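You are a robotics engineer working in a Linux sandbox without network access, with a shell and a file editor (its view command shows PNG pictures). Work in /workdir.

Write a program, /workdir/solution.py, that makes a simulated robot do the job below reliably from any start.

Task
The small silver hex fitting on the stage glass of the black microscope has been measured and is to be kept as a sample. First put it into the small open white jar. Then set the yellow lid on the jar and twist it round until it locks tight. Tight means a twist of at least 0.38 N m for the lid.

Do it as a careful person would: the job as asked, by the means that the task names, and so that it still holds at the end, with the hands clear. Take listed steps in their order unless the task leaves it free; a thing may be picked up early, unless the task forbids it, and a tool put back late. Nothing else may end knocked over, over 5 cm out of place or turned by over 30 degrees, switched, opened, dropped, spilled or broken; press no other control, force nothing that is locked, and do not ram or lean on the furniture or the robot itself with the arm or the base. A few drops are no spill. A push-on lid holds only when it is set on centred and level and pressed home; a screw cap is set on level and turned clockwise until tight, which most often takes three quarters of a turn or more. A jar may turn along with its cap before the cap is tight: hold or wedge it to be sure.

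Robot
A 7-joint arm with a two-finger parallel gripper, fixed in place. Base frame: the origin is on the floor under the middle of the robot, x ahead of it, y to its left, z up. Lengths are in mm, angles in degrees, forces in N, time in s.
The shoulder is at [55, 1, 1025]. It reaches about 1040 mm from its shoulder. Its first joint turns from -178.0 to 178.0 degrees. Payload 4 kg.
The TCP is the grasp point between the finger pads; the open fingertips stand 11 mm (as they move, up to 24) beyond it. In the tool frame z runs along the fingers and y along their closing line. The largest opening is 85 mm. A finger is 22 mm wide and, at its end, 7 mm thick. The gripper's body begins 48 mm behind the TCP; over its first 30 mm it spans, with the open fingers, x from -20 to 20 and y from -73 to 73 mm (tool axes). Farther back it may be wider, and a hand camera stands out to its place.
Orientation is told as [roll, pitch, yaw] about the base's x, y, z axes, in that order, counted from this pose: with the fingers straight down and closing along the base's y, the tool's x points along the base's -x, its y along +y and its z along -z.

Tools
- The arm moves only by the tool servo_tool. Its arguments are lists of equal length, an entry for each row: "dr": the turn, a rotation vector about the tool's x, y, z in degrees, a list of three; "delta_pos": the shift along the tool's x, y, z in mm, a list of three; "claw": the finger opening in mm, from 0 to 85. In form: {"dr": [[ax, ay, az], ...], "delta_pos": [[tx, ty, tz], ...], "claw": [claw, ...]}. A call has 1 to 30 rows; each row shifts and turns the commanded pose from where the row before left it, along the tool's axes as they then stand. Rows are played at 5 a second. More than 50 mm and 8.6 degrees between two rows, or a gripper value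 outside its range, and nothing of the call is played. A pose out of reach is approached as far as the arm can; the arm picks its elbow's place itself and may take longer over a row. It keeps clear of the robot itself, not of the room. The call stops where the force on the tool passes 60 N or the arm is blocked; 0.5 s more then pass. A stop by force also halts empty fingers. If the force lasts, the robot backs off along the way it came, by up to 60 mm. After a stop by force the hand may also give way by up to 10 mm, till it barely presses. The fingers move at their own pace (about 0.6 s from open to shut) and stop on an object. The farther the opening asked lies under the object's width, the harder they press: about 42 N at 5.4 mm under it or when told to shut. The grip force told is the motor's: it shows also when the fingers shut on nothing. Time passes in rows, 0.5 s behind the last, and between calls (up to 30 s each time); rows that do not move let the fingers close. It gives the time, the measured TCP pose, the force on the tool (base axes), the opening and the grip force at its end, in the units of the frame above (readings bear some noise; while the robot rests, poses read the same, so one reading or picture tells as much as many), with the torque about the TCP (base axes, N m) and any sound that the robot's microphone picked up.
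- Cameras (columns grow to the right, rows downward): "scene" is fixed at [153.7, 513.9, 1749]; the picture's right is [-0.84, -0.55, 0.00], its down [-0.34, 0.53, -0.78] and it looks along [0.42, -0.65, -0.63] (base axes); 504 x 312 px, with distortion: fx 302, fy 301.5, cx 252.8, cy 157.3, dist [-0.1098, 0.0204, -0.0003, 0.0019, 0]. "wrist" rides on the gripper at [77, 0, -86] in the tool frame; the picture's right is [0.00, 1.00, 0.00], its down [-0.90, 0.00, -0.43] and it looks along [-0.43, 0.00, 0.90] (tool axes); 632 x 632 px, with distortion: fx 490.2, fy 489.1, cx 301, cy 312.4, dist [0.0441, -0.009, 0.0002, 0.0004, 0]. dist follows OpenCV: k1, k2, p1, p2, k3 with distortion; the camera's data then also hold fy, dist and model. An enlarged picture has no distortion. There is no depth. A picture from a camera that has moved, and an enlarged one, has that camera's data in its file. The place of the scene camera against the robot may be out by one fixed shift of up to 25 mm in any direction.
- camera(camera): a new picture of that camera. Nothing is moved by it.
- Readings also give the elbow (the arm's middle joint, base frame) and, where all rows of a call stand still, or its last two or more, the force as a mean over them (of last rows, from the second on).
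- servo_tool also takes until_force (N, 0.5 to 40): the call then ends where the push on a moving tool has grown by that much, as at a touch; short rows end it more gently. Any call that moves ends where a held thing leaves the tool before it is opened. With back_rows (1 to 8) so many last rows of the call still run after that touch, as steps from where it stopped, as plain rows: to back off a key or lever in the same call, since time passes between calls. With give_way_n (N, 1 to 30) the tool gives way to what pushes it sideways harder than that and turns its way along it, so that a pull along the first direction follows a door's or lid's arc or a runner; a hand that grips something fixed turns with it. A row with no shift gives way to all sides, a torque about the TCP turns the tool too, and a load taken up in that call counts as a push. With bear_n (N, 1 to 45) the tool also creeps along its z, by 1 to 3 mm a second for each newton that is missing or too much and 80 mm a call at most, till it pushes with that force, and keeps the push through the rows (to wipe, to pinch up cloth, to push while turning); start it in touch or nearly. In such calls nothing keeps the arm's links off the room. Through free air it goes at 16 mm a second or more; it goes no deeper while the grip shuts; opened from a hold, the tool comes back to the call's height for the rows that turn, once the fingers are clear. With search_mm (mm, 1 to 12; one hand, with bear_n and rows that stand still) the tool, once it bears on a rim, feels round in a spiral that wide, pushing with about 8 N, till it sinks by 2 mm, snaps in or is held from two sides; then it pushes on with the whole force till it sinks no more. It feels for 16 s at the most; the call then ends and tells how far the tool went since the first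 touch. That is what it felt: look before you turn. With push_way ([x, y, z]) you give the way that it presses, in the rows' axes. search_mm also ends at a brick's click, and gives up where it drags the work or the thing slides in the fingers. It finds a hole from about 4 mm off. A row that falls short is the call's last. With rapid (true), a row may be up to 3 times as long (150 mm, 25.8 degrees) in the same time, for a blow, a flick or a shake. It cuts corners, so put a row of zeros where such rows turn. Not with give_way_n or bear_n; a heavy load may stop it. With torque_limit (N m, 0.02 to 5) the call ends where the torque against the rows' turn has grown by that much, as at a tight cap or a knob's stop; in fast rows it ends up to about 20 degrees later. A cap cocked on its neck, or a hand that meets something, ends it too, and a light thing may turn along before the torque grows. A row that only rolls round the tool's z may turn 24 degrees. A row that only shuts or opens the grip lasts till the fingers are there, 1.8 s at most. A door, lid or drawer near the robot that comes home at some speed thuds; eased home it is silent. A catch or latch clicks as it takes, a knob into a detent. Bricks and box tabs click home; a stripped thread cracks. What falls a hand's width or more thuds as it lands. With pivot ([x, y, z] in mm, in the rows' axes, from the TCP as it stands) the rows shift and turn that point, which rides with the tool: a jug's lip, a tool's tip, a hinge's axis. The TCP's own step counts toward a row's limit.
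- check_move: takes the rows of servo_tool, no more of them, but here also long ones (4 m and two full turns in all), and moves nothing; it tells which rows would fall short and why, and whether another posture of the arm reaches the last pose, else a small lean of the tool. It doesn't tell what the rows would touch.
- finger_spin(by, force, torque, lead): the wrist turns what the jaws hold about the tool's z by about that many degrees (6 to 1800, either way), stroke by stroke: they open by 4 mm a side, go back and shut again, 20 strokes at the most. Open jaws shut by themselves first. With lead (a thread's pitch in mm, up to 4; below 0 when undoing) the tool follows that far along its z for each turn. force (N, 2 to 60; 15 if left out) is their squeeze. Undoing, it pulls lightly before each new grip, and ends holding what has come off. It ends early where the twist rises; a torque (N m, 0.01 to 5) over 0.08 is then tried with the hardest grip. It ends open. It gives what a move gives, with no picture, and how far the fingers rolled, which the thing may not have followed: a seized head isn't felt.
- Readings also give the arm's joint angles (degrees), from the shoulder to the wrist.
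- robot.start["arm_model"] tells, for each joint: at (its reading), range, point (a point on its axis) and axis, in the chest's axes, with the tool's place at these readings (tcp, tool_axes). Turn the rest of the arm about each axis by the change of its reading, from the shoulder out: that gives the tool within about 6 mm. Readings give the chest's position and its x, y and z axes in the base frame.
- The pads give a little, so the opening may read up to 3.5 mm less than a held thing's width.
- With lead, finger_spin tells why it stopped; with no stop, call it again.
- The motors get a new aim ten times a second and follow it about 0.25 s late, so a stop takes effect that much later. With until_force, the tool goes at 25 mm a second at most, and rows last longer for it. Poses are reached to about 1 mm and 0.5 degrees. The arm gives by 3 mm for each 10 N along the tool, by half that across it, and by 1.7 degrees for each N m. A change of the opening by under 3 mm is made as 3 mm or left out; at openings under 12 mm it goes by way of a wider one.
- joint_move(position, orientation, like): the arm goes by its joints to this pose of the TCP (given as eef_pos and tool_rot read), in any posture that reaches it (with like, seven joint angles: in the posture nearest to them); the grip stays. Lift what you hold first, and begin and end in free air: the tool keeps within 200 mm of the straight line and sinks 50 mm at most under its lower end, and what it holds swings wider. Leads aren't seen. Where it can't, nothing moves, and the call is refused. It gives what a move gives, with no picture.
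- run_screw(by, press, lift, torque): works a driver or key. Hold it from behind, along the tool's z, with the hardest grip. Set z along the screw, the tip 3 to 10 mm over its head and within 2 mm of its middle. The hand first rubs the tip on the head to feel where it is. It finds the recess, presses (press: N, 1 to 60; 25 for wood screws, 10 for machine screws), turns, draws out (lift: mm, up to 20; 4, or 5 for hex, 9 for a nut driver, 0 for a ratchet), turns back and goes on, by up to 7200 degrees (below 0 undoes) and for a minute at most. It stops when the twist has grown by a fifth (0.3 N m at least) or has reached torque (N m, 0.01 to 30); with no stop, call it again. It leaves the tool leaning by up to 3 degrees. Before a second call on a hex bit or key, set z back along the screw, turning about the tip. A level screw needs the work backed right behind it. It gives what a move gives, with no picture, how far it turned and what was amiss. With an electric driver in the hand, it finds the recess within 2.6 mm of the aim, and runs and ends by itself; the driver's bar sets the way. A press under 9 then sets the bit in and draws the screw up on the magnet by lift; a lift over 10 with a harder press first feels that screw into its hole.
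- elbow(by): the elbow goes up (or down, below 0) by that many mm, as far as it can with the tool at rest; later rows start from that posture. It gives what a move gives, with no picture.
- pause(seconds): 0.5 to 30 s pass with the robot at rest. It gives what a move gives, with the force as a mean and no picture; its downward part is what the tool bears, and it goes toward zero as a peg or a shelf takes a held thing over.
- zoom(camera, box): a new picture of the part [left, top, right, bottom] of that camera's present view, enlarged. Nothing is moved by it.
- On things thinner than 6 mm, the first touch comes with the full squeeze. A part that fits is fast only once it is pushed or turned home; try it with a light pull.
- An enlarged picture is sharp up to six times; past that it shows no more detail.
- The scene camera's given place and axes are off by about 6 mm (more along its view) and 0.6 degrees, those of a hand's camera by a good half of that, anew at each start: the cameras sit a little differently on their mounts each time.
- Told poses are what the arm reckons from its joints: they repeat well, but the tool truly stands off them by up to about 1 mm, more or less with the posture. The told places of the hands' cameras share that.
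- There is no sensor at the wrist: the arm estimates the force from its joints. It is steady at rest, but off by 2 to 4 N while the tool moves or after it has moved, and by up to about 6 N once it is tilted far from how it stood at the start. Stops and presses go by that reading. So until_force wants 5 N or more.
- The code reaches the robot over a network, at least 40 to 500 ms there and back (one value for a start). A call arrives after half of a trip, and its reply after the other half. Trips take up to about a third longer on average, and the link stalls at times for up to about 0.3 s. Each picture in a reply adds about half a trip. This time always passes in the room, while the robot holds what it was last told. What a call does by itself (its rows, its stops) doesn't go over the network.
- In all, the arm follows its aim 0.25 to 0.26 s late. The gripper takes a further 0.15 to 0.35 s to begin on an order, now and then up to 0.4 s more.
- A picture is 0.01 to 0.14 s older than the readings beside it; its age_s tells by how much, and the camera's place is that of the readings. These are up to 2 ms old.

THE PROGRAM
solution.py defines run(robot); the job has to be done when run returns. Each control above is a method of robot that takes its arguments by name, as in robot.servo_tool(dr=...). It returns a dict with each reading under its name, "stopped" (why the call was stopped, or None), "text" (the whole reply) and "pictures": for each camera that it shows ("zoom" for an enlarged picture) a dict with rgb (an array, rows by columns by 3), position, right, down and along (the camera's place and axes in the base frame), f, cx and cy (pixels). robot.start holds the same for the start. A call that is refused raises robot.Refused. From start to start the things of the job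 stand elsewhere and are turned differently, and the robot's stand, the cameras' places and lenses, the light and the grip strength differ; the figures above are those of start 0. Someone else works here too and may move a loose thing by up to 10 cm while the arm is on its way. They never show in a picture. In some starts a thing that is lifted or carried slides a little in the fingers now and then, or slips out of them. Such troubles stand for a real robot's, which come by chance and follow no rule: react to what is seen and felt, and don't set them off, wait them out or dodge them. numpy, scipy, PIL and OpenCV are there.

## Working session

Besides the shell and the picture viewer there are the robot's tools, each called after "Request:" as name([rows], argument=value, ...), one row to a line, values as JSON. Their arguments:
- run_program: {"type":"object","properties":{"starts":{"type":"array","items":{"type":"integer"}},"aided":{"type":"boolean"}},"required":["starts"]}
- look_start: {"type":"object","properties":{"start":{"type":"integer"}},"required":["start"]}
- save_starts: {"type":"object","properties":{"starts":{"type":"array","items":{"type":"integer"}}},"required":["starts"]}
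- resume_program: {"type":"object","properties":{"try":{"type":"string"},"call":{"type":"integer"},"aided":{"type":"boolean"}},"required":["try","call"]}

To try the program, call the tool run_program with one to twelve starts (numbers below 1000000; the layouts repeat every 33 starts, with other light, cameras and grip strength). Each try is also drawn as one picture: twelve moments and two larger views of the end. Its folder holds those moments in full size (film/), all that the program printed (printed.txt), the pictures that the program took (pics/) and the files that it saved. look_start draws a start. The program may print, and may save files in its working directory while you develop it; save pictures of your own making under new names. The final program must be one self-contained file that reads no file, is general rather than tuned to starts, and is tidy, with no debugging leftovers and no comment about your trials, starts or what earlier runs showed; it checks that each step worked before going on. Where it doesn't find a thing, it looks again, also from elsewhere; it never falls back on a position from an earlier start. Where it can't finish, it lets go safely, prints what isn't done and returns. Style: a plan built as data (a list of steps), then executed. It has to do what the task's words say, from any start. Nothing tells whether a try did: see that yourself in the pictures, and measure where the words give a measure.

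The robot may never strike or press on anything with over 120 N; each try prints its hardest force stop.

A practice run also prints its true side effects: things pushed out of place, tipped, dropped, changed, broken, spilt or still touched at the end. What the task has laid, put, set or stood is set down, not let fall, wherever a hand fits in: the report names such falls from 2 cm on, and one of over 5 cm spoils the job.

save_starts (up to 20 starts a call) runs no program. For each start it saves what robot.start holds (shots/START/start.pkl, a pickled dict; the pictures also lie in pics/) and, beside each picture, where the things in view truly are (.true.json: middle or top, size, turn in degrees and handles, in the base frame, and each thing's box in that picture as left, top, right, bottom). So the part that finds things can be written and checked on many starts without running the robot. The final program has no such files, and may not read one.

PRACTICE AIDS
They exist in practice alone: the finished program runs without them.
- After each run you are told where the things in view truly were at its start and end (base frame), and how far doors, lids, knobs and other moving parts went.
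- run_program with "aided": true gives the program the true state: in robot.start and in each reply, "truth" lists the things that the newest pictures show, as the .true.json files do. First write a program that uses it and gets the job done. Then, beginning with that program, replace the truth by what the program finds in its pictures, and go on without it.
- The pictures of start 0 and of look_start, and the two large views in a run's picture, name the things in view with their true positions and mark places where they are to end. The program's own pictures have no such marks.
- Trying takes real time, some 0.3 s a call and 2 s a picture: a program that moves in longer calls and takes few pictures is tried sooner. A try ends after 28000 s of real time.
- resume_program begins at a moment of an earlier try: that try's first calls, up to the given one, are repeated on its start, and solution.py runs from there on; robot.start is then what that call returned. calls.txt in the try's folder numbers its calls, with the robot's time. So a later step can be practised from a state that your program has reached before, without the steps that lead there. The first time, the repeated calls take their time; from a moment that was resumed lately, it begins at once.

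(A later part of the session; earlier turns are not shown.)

```bash
cd /workdir && sed -n 420,900p solution.py
```

```text
            if np.linalg.norm(self.force) > 6:
                self.play(between(self.pose, shifted(self.pose, self.force * GIVE), 4.0, 7.0))

    def swing(self, pose, joints=None):
        """Go by the joints to the pose, in this posture or the usual one."""
        joints = self.kinematics.posture(pose) if joints is None else joints
        angles = Rotation.from_matrix(pose.R @ TOOL_AT_ZERO).as_euler("xyz", degrees=True)
        self.reading = self.robot.joint_move(position=pose.p.tolist(), orientation=angles.tolist(),
                                             like=joints.tolist())
        if self.reading["stopped"]:
            raise Setback(f"the arm did not get there ({self.reading['stopped']})")


class View:
    """A picture and its camera. For the wrist camera, mount is its error in the tool frame: shift and turn."""

    def __init__(self, picture, hand=None, gap=None, mount=np.zeros(6)):
        self.picture, self.hand, self.gap = picture, hand, gap
        self.focal = np.array([picture["f"], picture.get("fy", picture["f"])])
        self.middle = np.array([picture["cx"], picture["cy"]])
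        self.lens = np.array(picture.get("dist", np.zeros(5)), float)
        self.remount(mount)
        rgb = picture["rgb"].astype(np.float32)
        self.light = np.log(rgb.mean(2) + 10)
        yellow = np.log((rgb[..., 1] + 10) / (rgb[..., 2] + 10))
        self.yellow = yellow - np.median(yellow)
        self.hidden = np.zeros(self.light.shape, np.float32)
        if hand is not None:
            for part in finger_parts(gap):
                part = np.vstack([part, part + (0, 4 * np.sign(part[0, 1]), 0)])
                outline = cv2.convexHull(self.project(hand.p + part @ hand.R.T).clip(-3000, 3000).astype(np.int32))
                cv2.fillConvexPoly(self.hidden, outline, np.nan)

    def remount(self, mount):
        self.position = np.array(self.picture["position"], float)
        self.axes = np.column_stack([self.picture[name] for name in ("right", "down", "along")])
        if self.hand is not None:
            self.position = self.position + self.hand.R @ mount[:3]
            self.axes = turned(self.hand.R @ mount[3:]) @ self.axes

    def project(self, points):
        ray = (points - self.position) @ self.axes
        x, y = np.moveaxis(np.clip(ray[..., :2] / np.maximum(ray[..., 2:], 1e-3), -9, 9), -1, 0)
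        k1, k2, p1, p2, _ = self.lens
        r2 = np.minimum(x * x + y * y, 1.6)
        gain = 1 + k1 * r2 + k2 * r2 * r2
        bent = np.stack([x * gain + 2 * p1 * x * y + p2 * (r2 + 2 * x * x),
                         y * gain + 2 * p2 * x * y + p1 * (r2 + 2 * y * y)], -1)
        return self.middle + self.focal * bent

    def on_level(self, pixels, z):
        """Where the rays of these pixels meet the level z."""
        flat = ((np.asarray(pixels, float) - self.middle) / self.focal).reshape(-1, 1, 2)
        flat = cv2.undistortPoints(flat, np.eye(3), self.lens)[:, 0]
        rays = np.column_stack([flat, np.ones(len(flat))]) @ self.axes.T
        return self.position + rays * (z - self.position[2]) / rays[:, 2:]

    def edges(self):
        """For each pixel a complex number: its size tells how sharp an edge is there, half its angle the way across."""
        down, right = np.gradient(gaussian_filter(self.light, 0.7))
        change = (right + 1j * down) ** 2
        return gaussian_filter(change, 0.6) / (gaussian_filter(abs(change), 0.6) + 0.015 ** 2)

    def detail(self, finest, coarsest):
        """How much the light varies between these two sizes in pixels."""
        return abs(gaussian_filter(self.light, finest) - gaussian_filter(self.light, coarsest))

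    def sample(self, image, points):
        """The image's values at these points of the room; NaN where they are out of sight."""
        u, v = np.moveaxis(self.project(points), -1, 0)
        return map_coordinates(image + self.hidden, [v, u], order=1, cval=np.nan)


def average(values, least=0.5):
    """The mean along the last axis of what is in sight; NaN where too little of it is."""
    seen = np.isfinite(values)
    mean = np.where(seen, values, 0).sum(-1) / np.maximum(seen.sum(-1), 1)
    return np.where(seen.mean(-1) >= least, mean, np.nan)


def search(score, centre, spans, steps, refinements=0):
    """The best place on a grid, then on ever finer ones round it, and its score."""
    steps = np.array(steps, float)
    for _ in range(refinements + 1):
        places = grid(centre, spans, steps).reshape(-1, len(steps))
        scores = np.concatenate([score(places[k:k + 4000]) for k in range(0, len(places), 4000)])
        scores = np.nan_to_num(scores, nan=-9.0)
        centre, spans, steps = places[scores.argmax()], steps, steps / 3
    return centre, float(scores.max())


def peaks(places, scores, count, spacing):
    """So many of the best places, apart from each other; those without a score above 0 are left out."""
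    scores = np.nan_to_num(scores)
    for _ in range(count):
        if np.any(scores > 0):
            place = places[scores.argmax()]
            scores = scores * (np.linalg.norm(places - place, axis=1) > spacing)
            yield place


def placed(shape, places):
    """Copies of a shape's points at places (x, y) or (x, y, yaw)."""
    yaw = np.radians(places[:, 2:3]) if places.shape[1] > 2 else np.zeros((len(places), 1))
    c, s, (x, y, z) = np.cos(yaw), np.sin(yaw), shape.T
    return np.stack([places[:, :1] + c * x - s * y, places[:, 1:2] + s * x + c * y, z + 0 * c], -1)


def square(half, z, count):
    along = np.linspace(-0.85, 0.85, count) * GLASS_HALF
    return np.array([p for a in along for side in (-half, half) for p in ((a, side, z), (side, a, z))])


def fit_glass(view, near, reach, turn):
    """The place (x, y, yaw) about this one where the edges of the stage glass show best, or None."""
    def edges(width):
        def score(places):
            inside, outside = (view.sample(view.light, placed(square(GLASS_HALF + out, GLASS_Z, 12), places))
                               for out in (-width, width))
            return average(np.clip(inside - outside, -0.6, 0.6), 0.8)
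        return score

    place, _ = search(edges(8), near, (reach, reach, turn), (4, 4, 3))
    place, sharpness = search(edges(2.5), place, (8, 8, 4), (1.6, 1.6, 1), 1)
    return search(edges(0.8), place, (2.4, 2.4, 1.5), (0.8, 0.8, 0.5))[0] if sharpness > 0.33 else None


def find_glass(view, shoulder):
    """The microscope's frame, from the light square of glass on the black stage; or None."""
    pane = at_level(grid((0, 0), (55, 55), (27.5, 27.5)), GLASS_Z)
    wings = at_level(grid((0, 0), (100, 195), (20, 15)), GLASS_Z)
    wings = wings[abs(wings[:, 1]) > 125]

    def light(shape, places):
        return view.sample(view.light, placed(shape, places))

    def contrast(places):
        glass, black = light(pane, places), light(square(97, GLASS_Z, 6), places)
        spread = sum(average(abs(part - average(part)[:, None])) for part in (glass, black))
        return average(glass, 0.7) - average(black, 0.7) - 1.5 * spread

    place, score = search(contrast, (*shoulder[:2], 0), (1000, 1000, 30), (20, 20, 30))
    place = fit_glass(view, place, 28, 45) if score > 0.25 else None
    if place is None:
        return None
    ahead = bearing(at(place, 0) - shoulder)
    ways = np.array([(*place[:2], ahead + wrap(place[2] + turn - ahead, 180)) for turn in (0, 90)])
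    tone = np.nanmedian(light(square(97, GLASS_Z, 6), ways))
    unlike_stage = np.nan_to_num(average(np.minimum(abs(light(wings, ways) - tone), 0.7), 0.2), nan=0.3)
    way = ways[np.argmin(unlike_stage + 0.004 * abs(ways[:, 2] - ahead))]
    return Site(way[:2], way[2])


def find_jar(view, near, reach):
    """The middle of the open jar's rim, from the white rim, the dark mouth and the orange band; or None."""
    facing = bearing(view.position - near)
    front = circle(1.0, 24)[np.cos(np.radians(np.arange(24) * 15 - facing)) > 0.2]

    def ring(image, radius, places, count=24):
        return view.sample(image, placed(circle(radius, count) + UP * RIM_Z, places))

    def looks(places):
        mouth = average(ring(view.light, 19.5, places)) - average(ring(view.light, 11, places, 8))
        band = average(view.sample(view.yellow, placed(front * 22.5 + UP * (RIM_Z - 14), places)))
        band = band - average(ring(view.yellow, 16, places, 8))
        return np.minimum(mouth, 2.5 * band)

    def rim(places):
        top = ring(view.light, 19.5, places, 60)
        return average(np.clip(2 * top - ring(view.light, 17.3, places, 60) - ring(view.light, 21.7, places, 60),
                               -0.8, 0.8), 0.3)

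    places = grid(near[:2], (reach, reach), (2.5, 2.5)).reshape(-1, 2)
    fits = [search(rim, place, (5, 5), (0.8, 0.8), 2) for place in peaks(places, looks(places), 5, 10)]
    place, sharpness = max(fits, key=lambda fit: fit[1], default=(None, 0))
    return at(place, RIM_Z) if sharpness > 0.5 else None


def lid_outline(view, middles, axis, width):
    """How sharply yellow ends at the outline of a lid with this axis, for each of these middles."""
    across = unit(np.cross(axis, view.axes[:, 0]))
    out = circle(1.0, 48) @ np.array([across, np.cross(axis, across), axis])
    facing = out @ (view.position - middles.mean(0)) > LID_R
    bottom, top = LID_R * out - LID_H / 2 * axis, (LID_R - 1) * out + LID_H / 2 * axis
    edge = middles[:, None] + np.where(facing[:, None], bottom, top)
    inside, outside = (view.sample(view.yellow, edge + out * d) for d in (-width, width))
    return average(np.clip(inside - outside, -0.7, 0.7), 0.35)


def find_lid(view, near, reach, top):
    """The middle of the lid, lying level with its top at this height; or None."""
    def disc(places):
        inside = view.sample(view.yellow, placed(np.vstack([circle(17, 8), circle(7, 3)]) + UP * top, places))
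        return average(np.minimum(inside, 0.8), 0.7)

    def outline(width):
        return lambda places: lid_outline(view, at_level(places, top - LID_H / 2), UP, width)

    place, yellow = search(disc, near[:2], (reach, reach), (5, 5))
    place, _ = search(outline(4), place, (20, 20), (2, 2))
    place, sharpness = search(outline(1.2), place, (4, 4), (0.8, 0.8), 2)
    return at(place, top - LID_H / 2) if yellow > 0.5 and sharpness > 0.3 else None


def fitting_edges(sight):
    """Points on the edges of an upright fitting that are seen from this direction, and the ways along the edges."""
    corners, side = circle(HEX_R, 6), unit(np.cross(UP, sight) + 1e-6) * STUB_R
    lines = [(corners[k - 1] + z * UP, corners[k] + z * UP) for k in range(6) for z in (0, HEX_H)]
    lines += [(corner, corner + HEX_H * UP) for corner in corners]
    lines += [(s * side + z * UP, s * side + (z + 9) * UP) for s in (-1, 1) for z in (HEX_H, HEX_H + 9)]
    points = [a + (b - a) * t for a, b in lines for t in (0.2, 0.4, 0.6, 0.8)]
    along = [b - a for a, b in lines for _ in range(4)]
    for radius, z, count in ((STUB_R - 0.3, FITTING_H, 24), (BORE_R, FITTING_H, 12), (STUB_R, HEX_H, 20)):
        points += list(circle(radius, count) + z * UP)
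        along += list(np.cross(UP, circle(1, count)))
    ray = np.array(points)[:, None] + np.arange(1, 36)[:, None] * sight
    flats = (ray @ (circle(1, 12)[1::2]).T).max(-1)
    radius, z = np.hypot(ray[..., 0], ray[..., 1]), ray[..., 2]
    solid = (z > 0.2) & ((flats < 12.7) & (z < HEX_H - 0.2) | (radius < STUB_R - 0.5) & (z < FITTING_H - 0.2))
    return np.array(points)[~solid.any(1)], np.array(along)[~solid.any(1)]


def fitting_faces(sight):
    """Points on the flat faces of an upright fitting that are turned toward this direction."""
    faces = [(UP, circle(7.3, 12) + FITTING_H * UP), (-UP, np.vstack([circle(9, 12), circle(4, 6)]))]
    faces += [(out, [13 * out + aside * np.cross(UP, out) + z * UP for aside in (-3, 0, 3) for z in (4, 7)])
              for out in circle(1, 12)[1::2]]
    return np.vstack([points for out, points in faces if out @ sight > 0.35])


def fit_fitting(view, tilt, heading, near, reach, step, refinements=0):
    """The best score and pose of a fitting that rests so near this place: the picture has edges along its edges,
    and none on its faces."""
    axes, z = turned(UP * heading) @ turned((0, tilt, 0)) @ turned(UP * 30), near[2] + RESTS[tilt]
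    middle = at(near, z)
    sight = unit(view.position - middle) @ axes
    (points, along), faces = fitting_edges(sight), fitting_faces(sight)
    points, faces = ((part - UP * FITTING_H / 2) @ axes.T for part in (points, faces))
    runs = view.project(middle + points + 0.1 * along @ axes.T) - view.project(middle + points)
    expected = -np.exp(2j * np.arctan2(runs[:, 1], runs[:, 0]))

    def likeness(places):
        on_edges, on_faces = (view.sample(view.edges, at_level(places, z)[:, None] + part) for part in (points, faces))
        return np.nan_to_num((on_edges / expected).real).mean(1) - 0.3 * np.nan_to_num(abs(on_faces), nan=0.5).mean(1)

    place, score = search(likeness, near[:2], (reach, reach), (step, step), refinements)
    return score, Pose(at(place, z), axes)


def match_fitting(view, near, reach):
    """The best score and pose of the fitting's middle, as it stands or lies on the level of near."""
    ways = [(tilt, heading) for tilt in RESTS for heading in range(0, 360 if tilt % 180 else 60, 20)]
    rough = [(*fit_fitting(view, *way, near, reach, 2.0), *way) for way in ways]
    return max((fit_fitting(view, tilt, heading + turn, at(pose.p, near[2]), 2.4, 0.8, 1)
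                for _, pose, tilt, heading in sorted(rough, key=lambda fit: -fit[0])[:3] for turn in (-8, -4, 0, 4, 8)),
               key=lambda fit: fit[0])


def find_fitting(view, near, reach):
    """The fitting's pose in a near view, or None."""
    score, pose = match_fitting(view, near, reach)
    return pose if score > 0.33 else None


def pick_out_fitting(view, places):
    """The fitting's pose at one of these many places, trying those with the finest detail first; or None."""
    promise = view.sample(gaussian_filter(view.detail(0.8, 1.6), 6), places + UP * FITTING_H / 2)
    colour, best = np.ptp(np.log(view.picture["rgb"] + 10.0), axis=2), (0.35, None)
    for place in peaks(places, promise, 14, 16):
        score, pose = match_fitting(view, place, 14)
        if score > best[0] and average(view.sample(colour, pose.p + circle(8) @ view.axes.T)) < 0.28:
            best = score, pose
        if best[0] > 0.45:
            break
    return best[1]


def find_held_lid(view, expected):
    """The pose of the lid's middle between the fingers, where it may have slid or swung; or None."""
    plane, fits = view.hand.R[:, [0, 2]].T, []
    for swing in range(-24, 25, 2):
        axes = turned(view.hand.R[:, 1] * swing) @ expected.R

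        def outline(width):
            return lambda shifts: lid_outline(view, expected.p + shifts @ plane, axes[:, 2], width)

        shift, _ = search(outline(1.5), (0, 0), (12, 12), (1, 1))
        shift, score = search(outline(0.6), shift, (2, 2), (0.4, 0.4))
        fits.append((score - 0.01 * abs(swing) - 0.01 * np.linalg.norm(shift),
                     Pose(expected.p + shift @ plane, axes)))
    score, pose = max(fits, key=lambda fit: fit[0])
    return pose if score > 0.2 else None


def jar_shows(view, rim):
    """Whether the jar's orange band shows where it would be with its rim there."""
    front = np.array([toward(bearing(view.position - rim) + a) for a in range(-40, 41, 5)])
    band = max(average(view.sample(view.yellow, rim + front * 22.5 - UP * drop), 0.2) for drop in range(10, 19))
    return band > 0.3


def jar_is_filled(view, rim):
    """Whether something shows through the jar's mouth, against its plain floor."""
    floor = at_level(grid(rim[:2], (20, 20), (1, 1)), COUNTER_Z + 4)
    mouth = floor + (view.position - floor) * (RIM_Z - floor[0, 2]) / (view.position[2] - floor[0, 2])
    seen = (np.hypot(*(floor - rim)[:, :2].T) < 19) & (np.hypot(*(mouth - rim)[:, :2].T) < MOUTH_R - 4)
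    edges = np.nanpercentile(view.sample(view.detail(1.5, 4), floor[seen]), 95)
    return bool(edges > 0.07)


def fingertip_pixels(views):
    """The tips of the open fingers, which show alike in all views: their places in the tool frame, and pixels."""
    view, light = views[0], np.mean([view.light for view in views], axis=0)
    hand, half = view.hand, view.gap / 2 - 0.3
    edges = np.array([((9.5, half + y, 10), (1, 0, 1)) for y in (1, 1.5, 2, 3.5, 5)]
                     + [((x, half, 11), (0, -1, 0)) for x in range(-6, 7, 3)]
                     + [((-10.7, half, z), (0, -1, 0)) for z in range(-14, 3, 4)]
                     + [((10.7, half + 1.6, z), (0, 1, 0)) for z in range(-14, 3, 4)])
    points, to_light = np.moveaxis(np.vstack([edges, edges * (1, -1, 1)]), 1, 0)

    def pixels(points, errors):
        """Each row of errors is a shift of the fingers and their turn about the tool's z."""
        skew = np.radians(errors[:, None, 3:]) * np.cross(UP, points)
        return view.project(hand.p + (points + errors[:, None, :3] + skew) @ hand.R.T)

    def contrast(width):
        def score(errors):
            bright, dark = (map_coordinates(light, pixels(points + d * to_light, errors).T[::-1], order=1)
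                            for d in (width, -width))
            return np.clip(bright - dark, -0.9, 0.9).mean(0)
        return score

    error, _ = search(contrast(0.9), np.zeros(4), (14, 14, 18, 0), (1, 1, 1, 1))
    error, _ = search(contrast(0.3), error, (2, 1.2, 2.4, 2), (0.4, 0.3, 0.4, 0.4), 2)
    tips = np.array([(0, -half, 10), (0, half, 10)])
    return tips, pixels(tips, error[None])[0]


def mount_error(views, centre):
    """The wrist camera's error on its mount, from the fingertips and from how the counter's grain shifts
    between the views; or None."""
    spots = grid(centre[:2], (200, 200), (1, 1))
    ground = at_level(spots, COUNTER_Z).reshape(*spots.shape[:2], 3)
    maps = [view.sample(view.light - gaussian_filter(view.light, 12), ground) for view in views]
    pairs = []
    for (i, first), (j, second) in itertools.combinations(enumerate(maps), 2):
        ours, theirs = [], []
        for r, c in itertools.product(range(32, 370, 24), repeat=2):
            patch, field = first[r - 16:r + 17, c - 16:c + 17], second[r - 30:r + 31, c - 30:c + 31]
            if np.isnan(patch).any() or np.isnan(field).any():
                continue
            match = cv2.matchTemplate(field, patch, cv2.TM_CCOEFF_NORMED)
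            a, b = np.unravel_index(match.argmax(), match.shape)
            if match[a, b] > 0.7 and 0 < a < 28 and 0 < b < 28:
                shift = [(lo - hi) / (2 * (lo + hi - 2 * peak)) for lo, peak, hi in
                         (match[a - 1:a + 2, b], match[a, b - 1:b + 2])]
                ours.append(ground[r, c])
                theirs.append(ground[r, c] + (a - 14 + shift[0], b - 14 + shift[1], 0))
        if len(ours) >= 8:
            pairs.append((views[i], views[i].project(np.array(ours)), views[j], views[j].project(np.array(theirs))))

    def misfit(errors):
        """The errors are those of the mount and, last, of the counter's height as the arm reckons it."""
        for view in views:
            view.remount(errors[:6])
        z = COUNTER_Z + errors[6]
        gaps = np.concatenate([(a.on_level(u, z) - b.on_level(v, z))[:, :2].ravel() for a, u, b, v in pairs])
        fingers = 5 * np.mean([view.project(view.hand.p + tips @ view.hand.R.T) - pixels for view in views], 0).ravel()
        return np.concatenate([np.tanh(gaps / 3) * 3 * np.sqrt(1600 / len(gaps)), fingers,
                               errors * (0.5, 0.5, 0.5, 4, 4, 4, 2)])

    if len(pairs) < 3:
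        return None
    tips, pixels = fingertip_pixels(views)
    fit = least_squares(misfit, np.zeros(7), x_scale=(1, 1, 1, 0.2, 0.2, 0.2, 1))
    return fit.x[:6] if np.median(abs(misfit(fit.x))) < 1.0 else None


def hand_at(point, heading, tilt, beyond=14.0):
    """The pose that has this point between the fingers, so far beyond the TCP."""
    R = tool(heading, tilt)
    return Pose(point - beyond * R[:, 2], R)


def drawn_back(pose, back, up=0.0):
    return shifted(pose, UP * up - toward(heading_of(pose.R)) * back)


def withdrawn(pose, back, up=0.0):
    return shifted(pose, UP * up - pose.R[:, 2] * back)


def lowest(pose, opening, reach=np.inf):
    """The height of the hand's lowest point within this reach of the TCP."""
    points = hand_points(opening)
    return (pose.p + points[np.linalg.norm(points, axis=1) < reach] @ pose.R.T)[:, 2].min()


def is_lying(fitting):
    return abs(fitting.R[2, 2]) < 0.7


class Rover:
    """Gets the hand about the microscope, and looks."""

    def __init__(self, robot):
        self.robot, self.arm = robot, Arm(robot)
        self.kinematics = self.arm.kinematics
        self.site = self.jar = self.held = None
        self.mount, self.searches, self.refused, self.unreached = np.zeros(6), Counter(), [], []

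    def look(self):
        self.arm.rest()
        return View(self.robot.camera(camera="wrist")["pictures"]["wrist"], self.arm.pose, self.arm.gap, self.mount)

    def has_slipped(self):
        return self.held is not None and self.arm.gap < self.held.gap - 6

    def check_hold(self):
        if self.has_slipped():
            raise Setback(f"the {self.held.name} has slipped from the fingers")

    def azimuth(self, point):
        return bearing(point - self.kinematics.shoulder)

    def gaps(self, poses, opening, floor, things=(), postures=None):
        """The rows of gaps round the hand at these poses, and one for the arm."""
        postures = map(self.kinematics.posture, poses) if postures is None else postures
        arm = self.site.distance(np.array([self.kinematics.links(joints) for joints in postures])).min(1) - ARM_R
        return np.vstack([self.site.clearance(poses, opening, floor, things), arm])

    def merit(self, poses, opening, floor=0.0, things=()):
        """Up to 1 where these poses are easy for the arm and leave room round it; below 0 where they fail."""
        if any(is_near(poses[0], goal, 20, 12) for goal in self.unreached):
            return -1
        ease = min(map(self.kinematics.ease, poses))
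        return ease if ease < 0 else min(ease, (self.gaps(poses, opening, floor, things).min() - 3) / 17)

    def best(self, plans, opening, floor=0.0, things=()):
        """The best of these plans, each a cost and a list of poses."""
        rated = [(self.merit(poses, opening, floor, things), cost, poses) for cost, poses in plans]
        rated = [(merit - cost, poses) for merit, cost, poses in rated if merit > 0]
        if not rated:
            raise Setback("there is no room for the hand")
        return max(rated, key=lambda plan: plan[0])[1]

    def vantage(self, target, distance, aside, tilt):
        """A pose that aims the camera at the target, from about this side and tilt."""
        plans = []
        for turn, lean in itertools.product(range(-60, 61, 15), range(-20, 41, 10)):
            R = tool(self.azimuth(target) + aside + turn, tilt + lean)
            pose = Pose(target - R @ (CAMERA + distance * CAMERA_AIM), R)
            plans.append((0.004 * abs(turn) + 0.012 * abs(lean), [pose]))
        return self.best(plans, 85, CLUTTER_Z + 15)[0]

    def hub(self, azimuth, tilt):
        """A pose near the robot and high up, clear of the mast, and of the microscope wherever that stands."""
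        wrist, R = at(self.kinematics.shoulder + toward(max(azimuth, -10)) * 100, 1450), tool(azimuth, tilt)
        return Pose(wrist + self.kinematics.hand_length * R[:, 2], R)

    def is_clear(self, poses, postures):
        """Whether the arm has room on this way; near its ends, about as much as there will do."""
        jar = [] if self.jar is None else [self.jar + UP * 15 * bool(self.held)]
        gaps = self.gaps(poses, self.arm.opening, CLUTTER_Z, jar, postures)
        gone = np.cumsum([0] + [np.linalg.norm(b.p - a.p) for a, b in zip(poses, poses[1:])])
        enough = np.minimum(gaps[:, :1] + 0.08 * gone, gaps[:, -1:] + 0.08 * (gone[-1] - gone))
        return np.all(gaps > np.minimum(25, enough - 3))

    def can_swing(self, start, end):
        """Whether turning the joints evenly takes the arm on a clear way, and not one that the robot has refused."""
        postures = np.linspace(start, end, 20 + int(abs(end - start).max() / 8))
        return (not any(np.allclose((start, end), way, atol=8) for way in self.refused)
                and self.is_clear([self.kinematics.pose(joints) for joints in postures], postures))

    def can_move(self, start, end):
        """Whether the straight way between two poses is clear, and easy for the arm."""
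        path = [start] + between(start, end, 20, 7)
        postures = np.array([self.kinematics.posture(pose) for pose in path])
        return (min(map(self.kinematics.ease, path[1:])) > 0 and abs(np.diff(postures[:, 3:], axis=0)).max() < 25
                and self.is_clear(path, postures))
```

```bash
cd /workdir && sed -n 900,1250p solution.py
```

```text
                and self.is_clear(path, postures))

    def waypoints(self, goal, tilts, places):
        """The present pose, poses in free air with these tilts at these places, and the goal."""
        ends = self.arm.pose, goal
        poses = [withdrawn(end, back, up) for end in ends for back, up in ((0, 70), (0, 200), (70, 0), (140, 50))]
        for place in itertools.starmap(self.site.point, itertools.product(*places)):
            poses += [Pose(place, tool(self.azimuth(place) + turn, tilt))
                      for tilt in tilts for turn in (-90, -45, 0, 60)]
        return [ends[0], *(pose for pose in poses if self.merit([pose], 85, CLUTTER_Z) > 0.15), goal]

    def route(self, poses, passable):
        """The cheapest way by some of these poses from the first to the last, or None; a load is kept back from the
        counter's edge."""
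        joints = np.array([self.arm.joints] + [self.kinematics.posture(pose) for pose in poses[1:]])
        points = np.array([pose.p for pose in poses])
        costs = 40 + abs(joints[:, None] - joints).max(-1) + 0.3 * np.linalg.norm(points[:, None] - points, axis=-1)
        if self.held:
            costs += 2 * np.maximum(0, COUNTER_EDGE + 230 - self.site.local(points)[:, 0])
        chain = cheapest_chain(costs, lambda a, b: passable(poses[a], poses[b], joints[a], joints[b]))
        return chain and [poses[k] for k in chain]

    def swing_to(self, goal):
        """Try to reach a pose by the joints; tells whether that worked."""
        poses = self.waypoints(goal, (10, 50), ((-340, -170, 0), (-40, 160, 340), (1070, 1240)))
        way = self.route(poses, lambda _, __, start, end: self.can_swing(start, end))
        for pose in way or ():
            start, end = self.arm.joints, self.kinematics.posture(pose)
            try:
                for joints in self.kinematics.stages(start, end)[:-1]:
                    self.arm.swing(self.kinematics.pose(joints), joints)
                self.arm.swing(pose)
            except self.robot.Refused:
                self.refused.append((start, end))
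                return False
        return bool(way)

    def go(self, goal):
        """Bring the hand round the microscope to a pose in free air: by the joints if it is empty, else straight."""
        if self.held or not self.swing_to(goal):
            poses = self.waypoints(goal, (tilt_of(goal.R), 25), ((-220, -110, -30), (-40, 140, 310), (1070, 1205)))
            way = self.route(poses, lambda start, end, *_: self.can_move(start, end))
            if way is None:
                self.unreached.append(goal)
                raise Setback("there is no clear way for the arm")
            self.arm.move(*way)

    def seek(self, name, find, targets):
        """Look for a thing round one target after the other, and then round each from other sides."""
        if not self.held:
            self.arm.grip(85)
        self.searches[name] += 1
        as_held = tilt_of(self.arm.pose.R)
        for aside, target in itertools.product(np.roll((35, -80, -25), self.searches[name]), targets):
            tilt = as_held if self.held else 65 if target[2] >= GLASS_Z else 15
            try:
                self.go(self.vantage(target, 270, aside, tilt))
            except Setback:
                self.check_hold()
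                continue
            found = find(self.look(), target, 220)
            if found is not None:
                return found
        raise Setback(f"the {name} is not to be seen")


def find_loose_lid(view, near, reach):
    return find_lid(view, near, reach, COUNTER_Z + LID_H)


def find_capped_jar(view, near, reach):
    lid = find_lid(view, near, reach, CAPPED_Z)
    return None if lid is None else at(lid, RIM_Z)


class Job(Rover):
    """The steps of the job, and what is known of the things: None for one that has to be looked for."""

    def __init__(self, robot):
        super().__init__(robot)
        self.lid = self.fitting = self.home = self.overview = None
        self.last_seen = {}
        self.calibrated = self.held_by_end = self.carried = self.filled = self.capped = self.threaded = False
        self.firm_twists, self.edge_push = 0, np.linalg.norm(EDGE_FORCE)

    @property
    def tight(self):
        return self.threaded and self.firm_twists >= 3

    # The workplace

    def find_microscope(self):
        self.arm.move(Pose(at(self.arm.pose.p, max(self.arm.pose.p[2], 1200)), self.arm.pose.R))
        shoulder = self.kinematics.shoulder
        for azimuth in (-15, -55, 25, 65, -95, -35, 5, 45):
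            self.arm.swing(self.hub(azimuth, 65))
            first = find_glass(self.look(), shoulder)
            if not first:
                continue
            dip = np.degrees(np.arctan2(1410 - GLASS_Z, apart(first.origin, shoulder) - 330))
            self.arm.swing(self.hub(self.azimuth(first.origin), np.clip(108 - dip, 50, 75)))
            self.overview = self.look()
            second = find_glass(self.overview, shoulder)
            if second and apart(first.origin, second.origin) < 60:
                self.site = second
                return
        raise Setback("the microscope is not to be seen")

    def refit_site(self, view):
        """Place the microscope more exactly, if this view shows its glass."""
        place = fit_glass(view, (*self.site.origin[:2], self.site.yaw), 16, 3)
        if place is not None:
            self.site = Site(place[:2], place[2])

    def survey_counter(self):
        """Calibrate the wrist camera on the counter's grain, and note the jar and the lid if they show."""
        centre, views = self.site.point(*COUNTER_SPOTS[0], COUNTER_Z), []
        for distance, aside, tilt in ((390, 0, 50), (300, -60, 35), (260, 0, 0), (300, 60, 15), (300, -110, 10)):
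            with contextlib.suppress(Setback):
                self.go(self.vantage(centre, distance, aside, tilt))
                views.append(self.look())
        mount = mount_error(views, centre)
        if mount is None:
            raise Setback("the views of the counter do not agree")
        self.mount, self.calibrated = mount, True
        self.overview.remount(mount)
        self.refit_site(self.overview)
        for view in reversed(views):
            self.lid = find_loose_lid(view, centre, 280) if self.lid is None else self.lid
            self.jar = find_jar(view, centre, 280) if self.jar is None else self.jar

    def lose(self, name, place):
        """Note that a thing has to be looked for, first round this place."""
        self.last_seen[name] = self.site.below(place)
        setattr(self, name, None)

    def places_to_look(self, name, spots):
        first = [self.last_seen[name]] if name in self.last_seen else []
        return first + [self.site.below(self.site.point(x, y, GLASS_Z)) for x, y in spots]

    def others(self, name):
        """Where the other loose things are."""
        things = {"jar": self.jar, "lid": None if self.capped else self.lid,
                  "fitting": None if self.filled or self.fitting is None else self.fitting.p}
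        return [place for other, place in things.items() if other != name and place is not None]

    # Holding things

    def grasp_plan(self, point, heading, tilt, beyond=15.0, width=20):
        """The poses for taking a low thing at this point: looking from just behind, and hovering over the hold."""
        grasp, floor = hand_at(point, heading, tilt, beyond), self.site.below(point)[2]
        grasp = shifted(grasp, UP * max(0, floor + 1.5 - lowest(grasp, width), floor + 4 - lowest(grasp, 0)))
        return [withdrawn(grasp, 55), shifted(grasp, UP * HOVER)]

    def take(self, name, thing, narrowest, widest):
        """Shut the fingers on a thing with this pose; they push it to the middle between them."""
        opening = self.arm.claw
        self.arm.grip(0)
        if not narrowest < self.arm.gap < widest:
            self.arm.grip(opening)
            self.lose(name, thing.p)
            raise Setback(f"the fingers did not shut on the {name}")
        across = self.arm.pose.R[:, 1]
        centred = shifted(thing, across * (across @ (self.arm.pose.p - thing.p)))
        self.held = Hold(name, self.arm.gap, self.arm.pose, centred)

    def hold(self, thing):
        self.held = self.held._replace(hand=self.arm.pose, thing=thing)

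    def holds(self, name):
        return self.held is not None and self.held.name == name

    @property
    def thing(self):
        """The pose of what the hand holds."""
        return moved_with(self.arm.pose, self.held.hand, self.held.thing)

    def release(self):
        self.arm.unload()
        self.arm.grip(min(85, self.held.gap + 15))
        self.held = None

    def put_aside(self):
        """Set what the hand holds down on a bare part of the counter, if possible so that it is easy to take again."""
        hand, thing, others, plans = self.arm.pose, self.thing, self.others(self.held.name), []
        spots = [self.site.point(x, y, COUNTER_Z + 30) for x in range(-160, -30, 40) for y in range(280, 440, 50)]
        for spot, turn, steeper in itertools.product(spots, range(-180, 180, 20), (0, 30)):
            down, laid = (spun(spun(shifted(pose, spot - thing.p), spot, -steeper, hand.R[:, 1]), spot, turn)
                          for pose in (hand, thing))
            free = min([130] + [apart(spot, other) for other in others])
            cost = 0.002 * abs(turn) + 0.02 * steeper + 0.001 * apart(spot, thing.p) - 0.02 * free
            again = self.merit(next(self.fitting_plans(laid))[1], 38, things=others) if is_lying(laid) else 1
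            plans.append((cost - 2 * min(again, 0.4), [shifted(down, UP * 70), down]))
        above, down = self.best(plans, 62, COUNTER_Z - 10, others)
        self.go(above)
        self.arm.move(down)
        self.let_go()

    def let_go(self):
        """Lower what the hand holds until it rests, open the fingers and draw them clear."""
        self.arm.feel(-UP * (self.thing.p[2] - self.site.below(self.thing.p)[2]))
        self.lose(self.held.name, self.thing.p)
        self.release()
        self.back_off()

    def back_off(self):
        arm = self.arm
        if self.site and self.gaps([arm.pose], arm.opening, CLUTTER_Z).min() < 15:
            away = shifted(arm.pose, UP * 30) if self.held else withdrawn(arm.pose, 50, 10)
            arm.play(between(arm.pose, away, 10, 7), until_force=15)

    def recover(self):
        """After a setback: ease the hand, note what it has lost, and get it clear."""
        self.arm.unload()
        self.arm.play([self.arm.pose] * 5)
        if self.has_slipped():
            if self.jar is not None:
                self.lose("jar", self.jar)
            self.lose(self.held.name, self.thing.p)
            self.held = None
        if self.holds("jar"):
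            self.let_go()
        self.back_off()

    def give_up(self):
        """Leave nothing in the hand, and the jar where it stood if that can be done."""
        with contextlib.suppress(Setback, self.robot.Refused):
            if self.held:
                self.put_aside()
            if self.carried and self.jar is not None:
                self.put_jar_back()
        self.recover()
        if self.held:
            self.let_go()

    # The jar

    def jar_in(self, view, near, reach):
        """The jar's place in a view, or None; notes whether the lid is on it."""
        for capped in (self.capped, not self.capped) if self.filled and not self.held else (self.capped,):
            found = (find_capped_jar if capped else find_jar)(view, near, reach)
            if found is not None:
                if self.capped and not capped:
                    self.lose("lid", found)
                self.capped, self.threaded = capped, self.threaded and capped
                return found
        return None

    def locate_jar(self):
        self.jar = self.seek("jar", self.jar_in, self.places_to_look("jar", COUNTER_SPOTS))

    def spot_jar(self, view):
        """Update the jar's place from a near view; it is a setback if it is not about where it was. Its home is
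        where it was first seen so."""
        found = self.jar_in(view, self.jar, 20)
        if found is None or apart(found, self.jar) > 15:
            self.lose("jar", self.jar)
            raise Setback("the jar is not where it was")
        self.jar = found
        if self.home is None:
            x, y, _ = self.site.local(found)
            self.home = self.site.point(max(x, COUNTER_EDGE + 42), max(y, BESIDE_BASE), RIM_Z)

    def jar_hold(self, place, heading, tilt):
        """The poses for taking the jar by its top at this place, or leaving it there: above, behind, at it, lifted."""
        pose = hand_at(at(place, JAR_GRIP_Z), heading, tilt)
        return [withdrawn(pose, 60, 50), withdrawn(pose, 60), pose, shifted(pose, UP * LIFT)]

    def room_to_hold(self, place):
        """The merit of the best steep hold on a jar at this place."""
        return max(self.merit(self.jar_hold(place, heading, JAR_TILTS[0]), 60) for heading in range(0, 360, 15))

    def room_to_turn(self, place):
        """The merit of turning the hand round and round above a jar at this place."""
        poses = [Pose(at(place, z), tool(self.azimuth(place) + turn))
                 for turn in range(0, 360, 30) for z in (982, 1030)]
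        return min(self.merit(poses[:2], 62), (self.site.clearance(poses, 62).min() - 3) / 17)

    def jar_way(self, place, tilt):
        """Holds on the jar all along a low way to this place, round the base and the cases; or None."""
        start, end = self.site.local(self.jar), self.site.local(place)
        corners = [np.minimum(start[:2], BARE), np.minimum(end[:2], BARE)]
        if min(start[1], end[1]) < BEFORE_BASE:
            corners[1:1] = [(LANE_X, y) for _, y in corners]
        corners = [self.jar, *(self.site.point(x, y, RIM_Z) for x, y in corners), place]
        spots = [self.jar] + [spot for a, b in zip(corners, corners[1:])
                              for spot in np.linspace(a, b, int(np.ceil(apart(a, b) / 25)) + 1)[1:]] + [place]
        headings = np.arange(-180, 180, 6)
        holds = [[self.jar_hold(spot, self.site.yaw + heading, tilt) for heading in headings] for spot in spots]
        merits = np.array([[self.merit(hold if k in (0, len(spots) - 1) else hold[-1:], 60) for hold in row]
                           for k, row in enumerate(holds)])
        turns = abs(wrap(headings[:, None] - headings))
        picks = cheapest_picks(np.where(merits > 0, (1 - merits) ** 2 + 0.0002 * abs(headings), np.inf),
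                               np.where(turns <= 18, 0.004 * turns, np.inf))
        return picks and [row[pick] for row, pick in zip(holds, picks)]

    def carry_jar(self, places, short=0.0):
        """Take the jar and carry it until it hangs above the first of these places that it can be brought to, or so
        far short of that on the way toward the wall."""
        way = next(filter(None, itertools.starmap(self.jar_way, itertools.product(places, JAR_TILTS))), None)
        if way is None:
            raise Setback("there is no clear way for the jar")
        (above, behind, grasp, _), planned = way[0], self.jar
        self.arm.grip(60)
        self.go(above)
        self.spot_jar(self.look())
        self.arm.move(behind, until_force=10)
        self.spot_jar(self.look())
        self.arm.settle(shifted(grasp, self.jar - planned), until_force=10)
        self.take("jar", Pose(at(self.jar, JAR_GRIP_Z), np.eye(3)), 38, 50)
        self.carried = True
        self.arm.move(shifted(self.arm.pose, UP * LIFT))
        *poses, arrived, aligned = (hold[-1] for hold in way[1:])
        self.arm.move(*poses, *(shifted(pose, -short * self.site.axes[:, 0]) for pose in (arrived, aligned)))

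    def lower_jar(self):
        touched = self.arm.feel(-UP * (LIFT + 10))
        self.check_hold()
        if not touched:
            raise Setback("the jar did not come to stand")

    def set_jar_down(self):
        self.lower_jar()
        self.jar = at(self.thing.p, RIM_Z)
        self.release()
        self.arm.move(withdrawn(self.arm.pose, 60))
        self.spot_jar(self.look())
        self.arm.move(shifted(self.arm.pose, UP * 50))

    def move_jar(self, places):
        self.carry_jar(places)
        self.set_jar_down()

    def has_room(self):
        if self.threaded:
            return self.tight or self.site.local(self.jar)[1] < BEFORE_BASE or self.room_to_hold(self.jar) > 0.2
        back_from_edge = self.filled or self.site.local(self.jar)[0] > COUNTER_EDGE + 55
        return self.holds("jar") or back_from_edge and self.room_to_turn(self.jar) > 0.2

    def make_room(self):
        """Stand the jar where the hand can turn above it, well back from the counter's edge."""
        if self.held:
            self.put_aside()
            return
        places = [self.site.point(x, y, RIM_Z) for x in range(-190, -60, 25) for y in range(260, 420, 25)]
        others = [other for other in self.others("jar") if other[2] < CLUTTER_Z]

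        def worth(place):
            free = min([200] + [apart(point, other) for point in np.linspace(self.jar, place, 12) for other in others])
            return min(self.room_to_turn(place), (free - 55) / 60) - 0.001 * apart(place, self.jar)
```

```bash
cd /workdir && sed -n 1250,1571p solution.py
```

```text
        self.move_jar(sorted(places, key=worth, reverse=True)[:12:3])

    def mouth_plans(self, back, up):
        """Plans to bring what the hand holds to the jar's mouth, having seen that from so far behind and above."""
        for turn in range(-180, 180, 10):
            mouth = spun(standing(self.arm.pose, self.thing, self.jar), self.jar, turn)
            sight = drawn_back(mouth, back, up)
            overhang = max(0, COUNTER_EDGE + 70 - self.site.local(sight.p)[0])
            yield 0.003 * abs(turn) + 0.01 * overhang, [sight, shifted(mouth, UP * 30), mouth]

    def look_down_on_jar(self):
        """A picture of the jar from right above."""
        plans = []
        for turn in range(-150, 151, 15):
            pose = Pose(at(self.jar, CAP_GRIP_Z), tool(self.azimuth(self.jar) + turn))
            plans.append((0.002 * abs(turn), [drawn_back(pose, 45, 47), shifted(pose, UP * 27), pose]))
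        self.arm.grip(62)
        self.go(self.best(plans, 62)[0])
        view = self.look()
        self.spot_jar(view)
        return view

    # The fitting

    def fitting_in(self, view, near, reach):
        """The fitting's pose in a view of the stage or the counter, or None."""
        if near[2] >= GLASS_Z:
            self.refit_site(view)
        places = self.site.open_places(near, reach, view.position)
        for other in self.others("fitting"):
            places = places[np.linalg.norm(places + UP * 40 - other, axis=1) > 42]
        return pick_out_fitting(view, places)

    def locate_fitting(self):
        self.filled = "fitting" in self.last_seen and jar_is_filled(self.look_down_on_jar(), self.jar)
        if not self.filled:
            self.fitting = self.seek("fitting", self.fitting_in, self.places_to_look("fitting", FITTING_SPOTS))

    def fitting_plans(self, fitting):
        """Plans to take the fitting by one end, so that the other can be lowered into the jar."""
        if is_lying(fitting):
            axis = fitting.R[:, 2]
            for tilt in (-30, -35, -25, -40, -45):
                yield 0.01 * abs(tilt + 30), self.grasp_plan(fitting.p + axis * FITTING_GRIP, bearing(axis), tilt)
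            return
        for aside, tilt in itertools.product(range(-130, 91, 5), (45, 52, 58, 62, 66, 70, 73)):
            cost = 0.002 * abs(aside + 50) + 0.2 * (aside > 0) + 0.01 * abs(tilt - 62)
            yield cost, self.grasp_plan(fitting.p + UP * FITTING_GRIP, self.azimuth(fitting.p) + aside, tilt)

    def shifting_plans(self, fitting):
        """Plans to take the fitting anyhow by its middle."""
        for turn, tilt, beyond in itertools.product(range(0, 360, 15), (0, 15, 30, 45, 58, 66), (14, 21)):
            cost = 0.01 * abs(wrap(turn, 90)) + 0.003 * abs(tilt - 30) + 0.02 * beyond
            yield cost, self.grasp_plan(fitting.p, bearing(fitting.R[:, 2] + fitting.R[:, 0] / 99) + turn, tilt, beyond)

    def grasp_fitting(self, plans, opening):
        behind, hover = self.best(plans(self.fitting), opening, things=self.others("fitting"))
        self.arm.grip(opening)
        self.go(behind)
        seen = find_fitting(self.look(), self.site.below(self.fitting.p), 10)
        if seen is None or seen.R[:, 2] @ self.fitting.R[:, 2] < 0.9:
            self.lose("fitting", self.fitting.p)
            self.fitting = seen
            raise Setback("the fitting is not as it was")
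        hover = min((poses[-1] for _, poses in plans(seen)),
                    key=lambda pose: np.linalg.norm(pose.p - hover.p) + np.linalg.norm(turn_between(pose.R, hover.R)))
        grasp = shifted(hover, -UP * HOVER)
        self.arm.move(withdrawn(grasp, 30), until_force=8)
        self.arm.settle(grasp, until_force=8)
        self.take("fitting", seen, 17, 36)
        self.arm.move(hover)
        self.arm.move(withdrawn(self.arm.pose, 50))

    def fitting_is_handy(self):
        """Whether the fitting is held by its end, or lies so that it can be taken there."""
        if self.held:
            return self.held_by_end
        return any(self.merit(poses, 38, things=self.others("fitting")) > 0.05
                   for _, poses in self.fitting_plans(self.fitting))

    def shift_fitting(self):
        self.held_by_end = False
        if not self.held:
            self.grasp_fitting(self.shifting_plans, 50)
        self.put_aside()

    def take_fitting(self):
        self.held_by_end = True
        self.grasp_fitting(self.fitting_plans, 38)

    def bottle_fitting(self):
        """Lower the fitting into the mouth as far as the fingers can follow, and let it go."""
        arm = self.arm
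        self.go(self.best(self.mouth_plans(90, 40), 22)[0])
        self.spot_jar(self.look())
        for beyond in (1, 4, -2):
            aim = self.jar + toward(heading_of(arm.pose.R)) * beyond + UP * (FITTING_H / 2 + 16)
            arm.settle(standing(arm.pose, self.thing, aim))
            if not jar_shows(self.look(), self.jar):
                raise Setback("the jar is not under the fitting")
            met_rim = arm.feel(UP * (RIM_Z + 2 - lowest(arm.pose, 20, reach=60)))
            self.check_hold()
            if not met_rim:
                break
        else:
            arm.move(shifted(arm.pose, UP * 30))
            self.put_aside()
            raise Setback("the fitting does not go through the jar's mouth")
        self.lose("fitting", self.thing.p)
        arm.grip(self.held.gap + 12)
        self.held = None
        arm.move(shifted(arm.pose, UP * 70), step=10)
        self.filled = jar_is_filled(self.look_down_on_jar(), self.jar)

    # The lid

    def locate_lid(self):
        self.lid = self.seek("lid", find_loose_lid, self.places_to_look("lid", COUNTER_SPOTS))

    def lid_plans(self):
        """Plans to take the lid: with the fingers straight down, or else leaning."""
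        for turn, tilt in itertools.product(range(-180, 180, 15), (0, 20, 40)):
            cost = 0.002 * abs(turn) + 0.02 * tilt
            grasp = shifted(self.grasp_plan(self.lid, self.azimuth(self.lid) + turn, tilt, width=47)[1], -UP * HOVER)
            yield cost, [drawn_back(withdrawn(grasp, 75), 25), withdrawn(grasp, 35), grasp]

    def take_lid(self):
        sight, behind, grasp = self.best(self.lid_plans(), 62, things=self.others("lid"))
        self.arm.grip(62)
        self.go(sight)
        seen = find_loose_lid(self.look(), self.lid, 20)
        if seen is None or apart(seen, self.lid) > 15:
            self.lose("lid", self.lid)
            raise Setback("the lid is not where it was")
        self.arm.move(shifted(behind, seen - self.lid))
        self.arm.settle(shifted(grasp, seen - self.lid), until_force=8)
        self.take("lid", Pose(seen, np.eye(3)), 43, 50)
        self.arm.move(withdrawn(self.arm.pose, 60, 5))

    def jar_comes_along(self):
        """Whether the lid in the hand is on the jar's neck: lifted and shifted, it then comes to stand as high."""
        arm = self.arm
        arm.move(shifted(arm.pose, UP * LIFT), drawn_back(arm.pose, 50, LIFT), until_force=10)
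        if not arm.feel(-UP * (LIFT + 6)):
            return False
        self.jar, self.carried = at(self.thing.p, RIM_Z), True
        return True

    def set_lid_on(self):
        arm = self.arm
        self.go(self.best(self.mouth_plans(45, 43), 48)[0])
        view = self.look()
        self.check_hold()
        self.hold(find_held_lid(view, self.thing) or self.thing)
        self.spot_jar(view)
        arm.settle(standing(arm.pose, self.thing, self.jar + UP * (LID_H / 2 + 10)))
        touched = arm.feel(-UP * 27)
        if touched and self.thing.p[2] > RIM_Z + 2:
            arm.play([arm.pose] * 3, bear_n=10, search_mm=3)
        self.check_hold()
        if not touched or self.thing.p[2] > RIM_Z + 2 and not self.jar_comes_along():
            raise Setback("the lid does not go over the jar's neck")
        self.capped, self.held = True, self.held._replace(name="jar")
        if tilt_of(arm.pose.R) > 5:
            self.release()
            arm.move(withdrawn(arm.pose, 60))

    def roll(self, degrees, **options):
        """Turn the tool clockwise about its own axis."""
        start, rows = self.arm.pose, int(abs(degrees) / 15) + 1
        return self.arm.play([Pose(start.p, start.R @ turned(UP * degrees * k / rows)) for k in range(1, rows + 1)],
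                             **options)

    def run_lid_down(self):
        """Turn the lid, stroke by stroke, until the jar turns along with it."""
        arm, total = self.arm, 0
        if not self.held:
            self.look_down_on_jar()
            if not self.capped:
                raise Setback("the lid is not on the jar")
            arm.move(Pose(at(self.jar, 1005), arm.pose.R))
        while total < THREAD:
            if not self.held:
                self.roll(-np.clip(THREAD - total - 150 - arm.joints[6], 0, 160 - arm.joints[6]))
                arm.settle(Pose(at(self.jar, CAP_GRIP_Z), tool(heading_of(arm.pose.R))), until_force=8)
                self.take("jar", Pose(self.jar, np.eye(3)), 43, 50)
            stroke = min(arm.joints[6] + 160, THREAD - total)
            self.roll(stroke, bear_n=THREAD_PUSH)
            total += stroke
            self.jar = at(arm.pose.p, RIM_Z)
            self.release()
        self.threaded, self.firm_twists = True, 0
        arm.move(shifted(arm.pose, UP * 70))

    def is_wedged(self):
        x, y, _ = self.site.local(self.jar)
        return abs(x - (BASE_FRONT - JAR_R)) < 7 and -20 < y - WEDGE_Y < 8

    def wedge_jar(self):
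        """Stand the jar against the front of the microscope's base."""
        self.carry_jar([self.site.point(BASE_FRONT - JAR_R, WEDGE_Y, RIM_Z)], short=12)
        self.lower_jar()
        self.arm.move(shifted(self.arm.pose, UP * 4))
        if not self.arm.feel(self.site.axes[:, 0] * 24):
            raise Setback("the jar does not meet the base")
        self.set_jar_down()

    @property
    def edge(self):
        """The place on the lid's edge where a push toward the base turns it."""
        return at(self.jar, CAPPED_Z) - toward(self.site.yaw - EDGE_SIDE) * LID_R

    def edge_plans(self):
        """Plans to set the tips of the shut fingers there."""
        heading = self.site.yaw - EDGE_SIDE
        for roll in range(0, 61, 10):
            R = tool(heading, EDGE_SLOPE) @ turned(UP * roll)
            middle = Pose(self.edge - R[:, 2] * FINGERTIP, R)
            first, last = (shifted(middle, toward(heading + 90) * way) for way in EDGE_WAY)
            yield 0.01 * abs(roll - 40), [withdrawn(first, 60), last, first]

    def touch_edge(self):
        """Bring the shut fingers down on the lid's edge, and again farther in or out if the height of the touch
        shows that it is off the middle of their sloping tips; tells the force on the hand before the touch."""
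        arm, touch = self.arm, self.best(self.edge_plans(), 1)[-1]
        arm.grip(0)
        for _ in range(4):
            arm.settle(shifted(touch, UP * 7), until_force=8)
            arm.rest()
            tare = arm.force
            arm.feel(-UP * 19)
            too_low = touch.p[2] - 1 - arm.pose.p[2]
            if abs(too_low) < 2:
                return tare
            touch = shifted(touch, toward(self.site.yaw - EDGE_SIDE) * 0.6 * too_low)
        raise Setback("the fingers did not meet the lid's edge")

    def twist(self, tare):
        """Press the jar by its lid's edge into the corner between the counter and the base, then drive that edge
        along; tells the greatest twist about the jar's axis."""
        arm, start, tangent = self.arm, self.arm.pose.p, toward(self.site.yaw + 90 - EDGE_SIDE)
        goal, force, twist = self.site.axes @ unit(EDGE_FORCE), np.zeros(3), 0.0
        full = self.edge_push - max(0, tare @ goal)
        for stroke in (0, 0, 0, 0, *EDGE_STROKES):
            size, left = np.linalg.norm(force), np.ptp(EDGE_WAY) - (arm.pose.p - start) @ tangent
            if left < 3 or arm.pose.p[2] < start[2] - 4:
                break
            step = (tangent * min(stroke, left) + arm.pose.R[:, 2] * GIVE * (full - size) if stroke
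                    else GIVE * (force - goal * min(full, 0.8 * size + 22)))
            if arm.play(between(arm.pose, shifted(arm.pose, step), 4, 7)):
                self.edge_push -= 1
                raise Setback("the push on the lid's edge grew too hard")
            force, contact = arm.force - tare, (self.edge + arm.pose.p + arm.pose.R[:, 2] * FINGERTIP) / 2
            twist = max(twist, np.cross(toward(bearing(contact - self.jar)), force)[2] * LID_R / 1000)
        return twist

    def tighten_lid(self):
        arm = self.arm
        arm.grip(60)
        self.go(self.best(self.edge_plans(), 1)[0])
        self.spot_jar(self.look())
        if not self.is_wedged():
            raise Setback("the jar no longer stands against the base")
        twist = self.twist(self.touch_edge())
        arm.unload()
        arm.move(withdrawn(arm.pose, 60))
        arm.grip(60)
        self.spot_jar(self.look())
        print(f"The lid bore a twist of {twist:.2f} N m.")
        self.threaded = twist > TIGHT / 2
        self.firm_twists += twist > TIGHT * 1.1

    def is_home(self):
        return apart(self.jar, self.home) < 25

    def put_jar_back(self):
        """Stand the jar where it stood, by two holds if that is under the stage."""
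        if self.site.local(self.jar)[1] < BEFORE_BASE:
            steps = [self.home + self.site.axes[:, 1] * out for out in range(0, 101, 10)]
            self.move_jar([place for place in steps if self.room_to_hold(place) > 0.4] or steps[-1:])
        if not self.is_home():
            self.move_jar([self.home])


Step = namedtuple("Step", "name action done")

PLAN = [
    Step("find the microscope", Job.find_microscope, lambda job: job.site is not None),
    Step("survey the counter", Job.survey_counter, lambda job: job.calibrated),
    Step("find the jar", Job.locate_jar, lambda job: job.jar is not None),
    Step("find the lid", Job.locate_lid, lambda job: job.capped or job.lid is not None),
    Step("make room round the jar", Job.make_room, Job.has_room),
    Step("find the fitting", Job.locate_fitting, lambda job: job.filled or job.fitting is not None),
    Step("shift the fitting to where it can be taken", Job.shift_fitting,
         lambda job: job.filled or job.fitting_is_handy()),
    Step("take the fitting", Job.take_fitting, lambda job: job.filled or job.holds("fitting")),
    Step("put the fitting into the jar", Job.bottle_fitting, lambda job: job.filled),
    Step("take the lid", Job.take_lid, lambda job: job.capped or job.holds("lid")),
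    Step("set the lid on the jar", Job.set_lid_on, lambda job: job.capped),
    Step("run the lid down its thread", Job.run_lid_down, lambda job: job.threaded),
    Step("wedge the jar", Job.wedge_jar, lambda job: job.tight or job.is_wedged()),
    Step("twist the lid tight", Job.tighten_lid, lambda job: job.tight),
    Step("put the jar back", Job.put_jar_back, Job.is_home),
]


def run(robot):
    """Always take the first step whose result does not hold, so that what comes undone is done again."""
    job, attempts = Job(robot), Counter()
    while step := next((step for step in PLAN if not step.done(job)), None):
        attempts[step] += 1
        if attempts[step] > ATTEMPTS:
            job.give_up()
            print("Not done: " + "; ".join(left.name for left in PLAN[PLAN.index(step):]) + ".")
            return
        try:
            step.action(job)
        except (Setback, robot.Refused) as setback:
            print(f"{step.name}: {setback}")
            job.recover()
    print("The fitting is in the jar and the lid is tight.")
```

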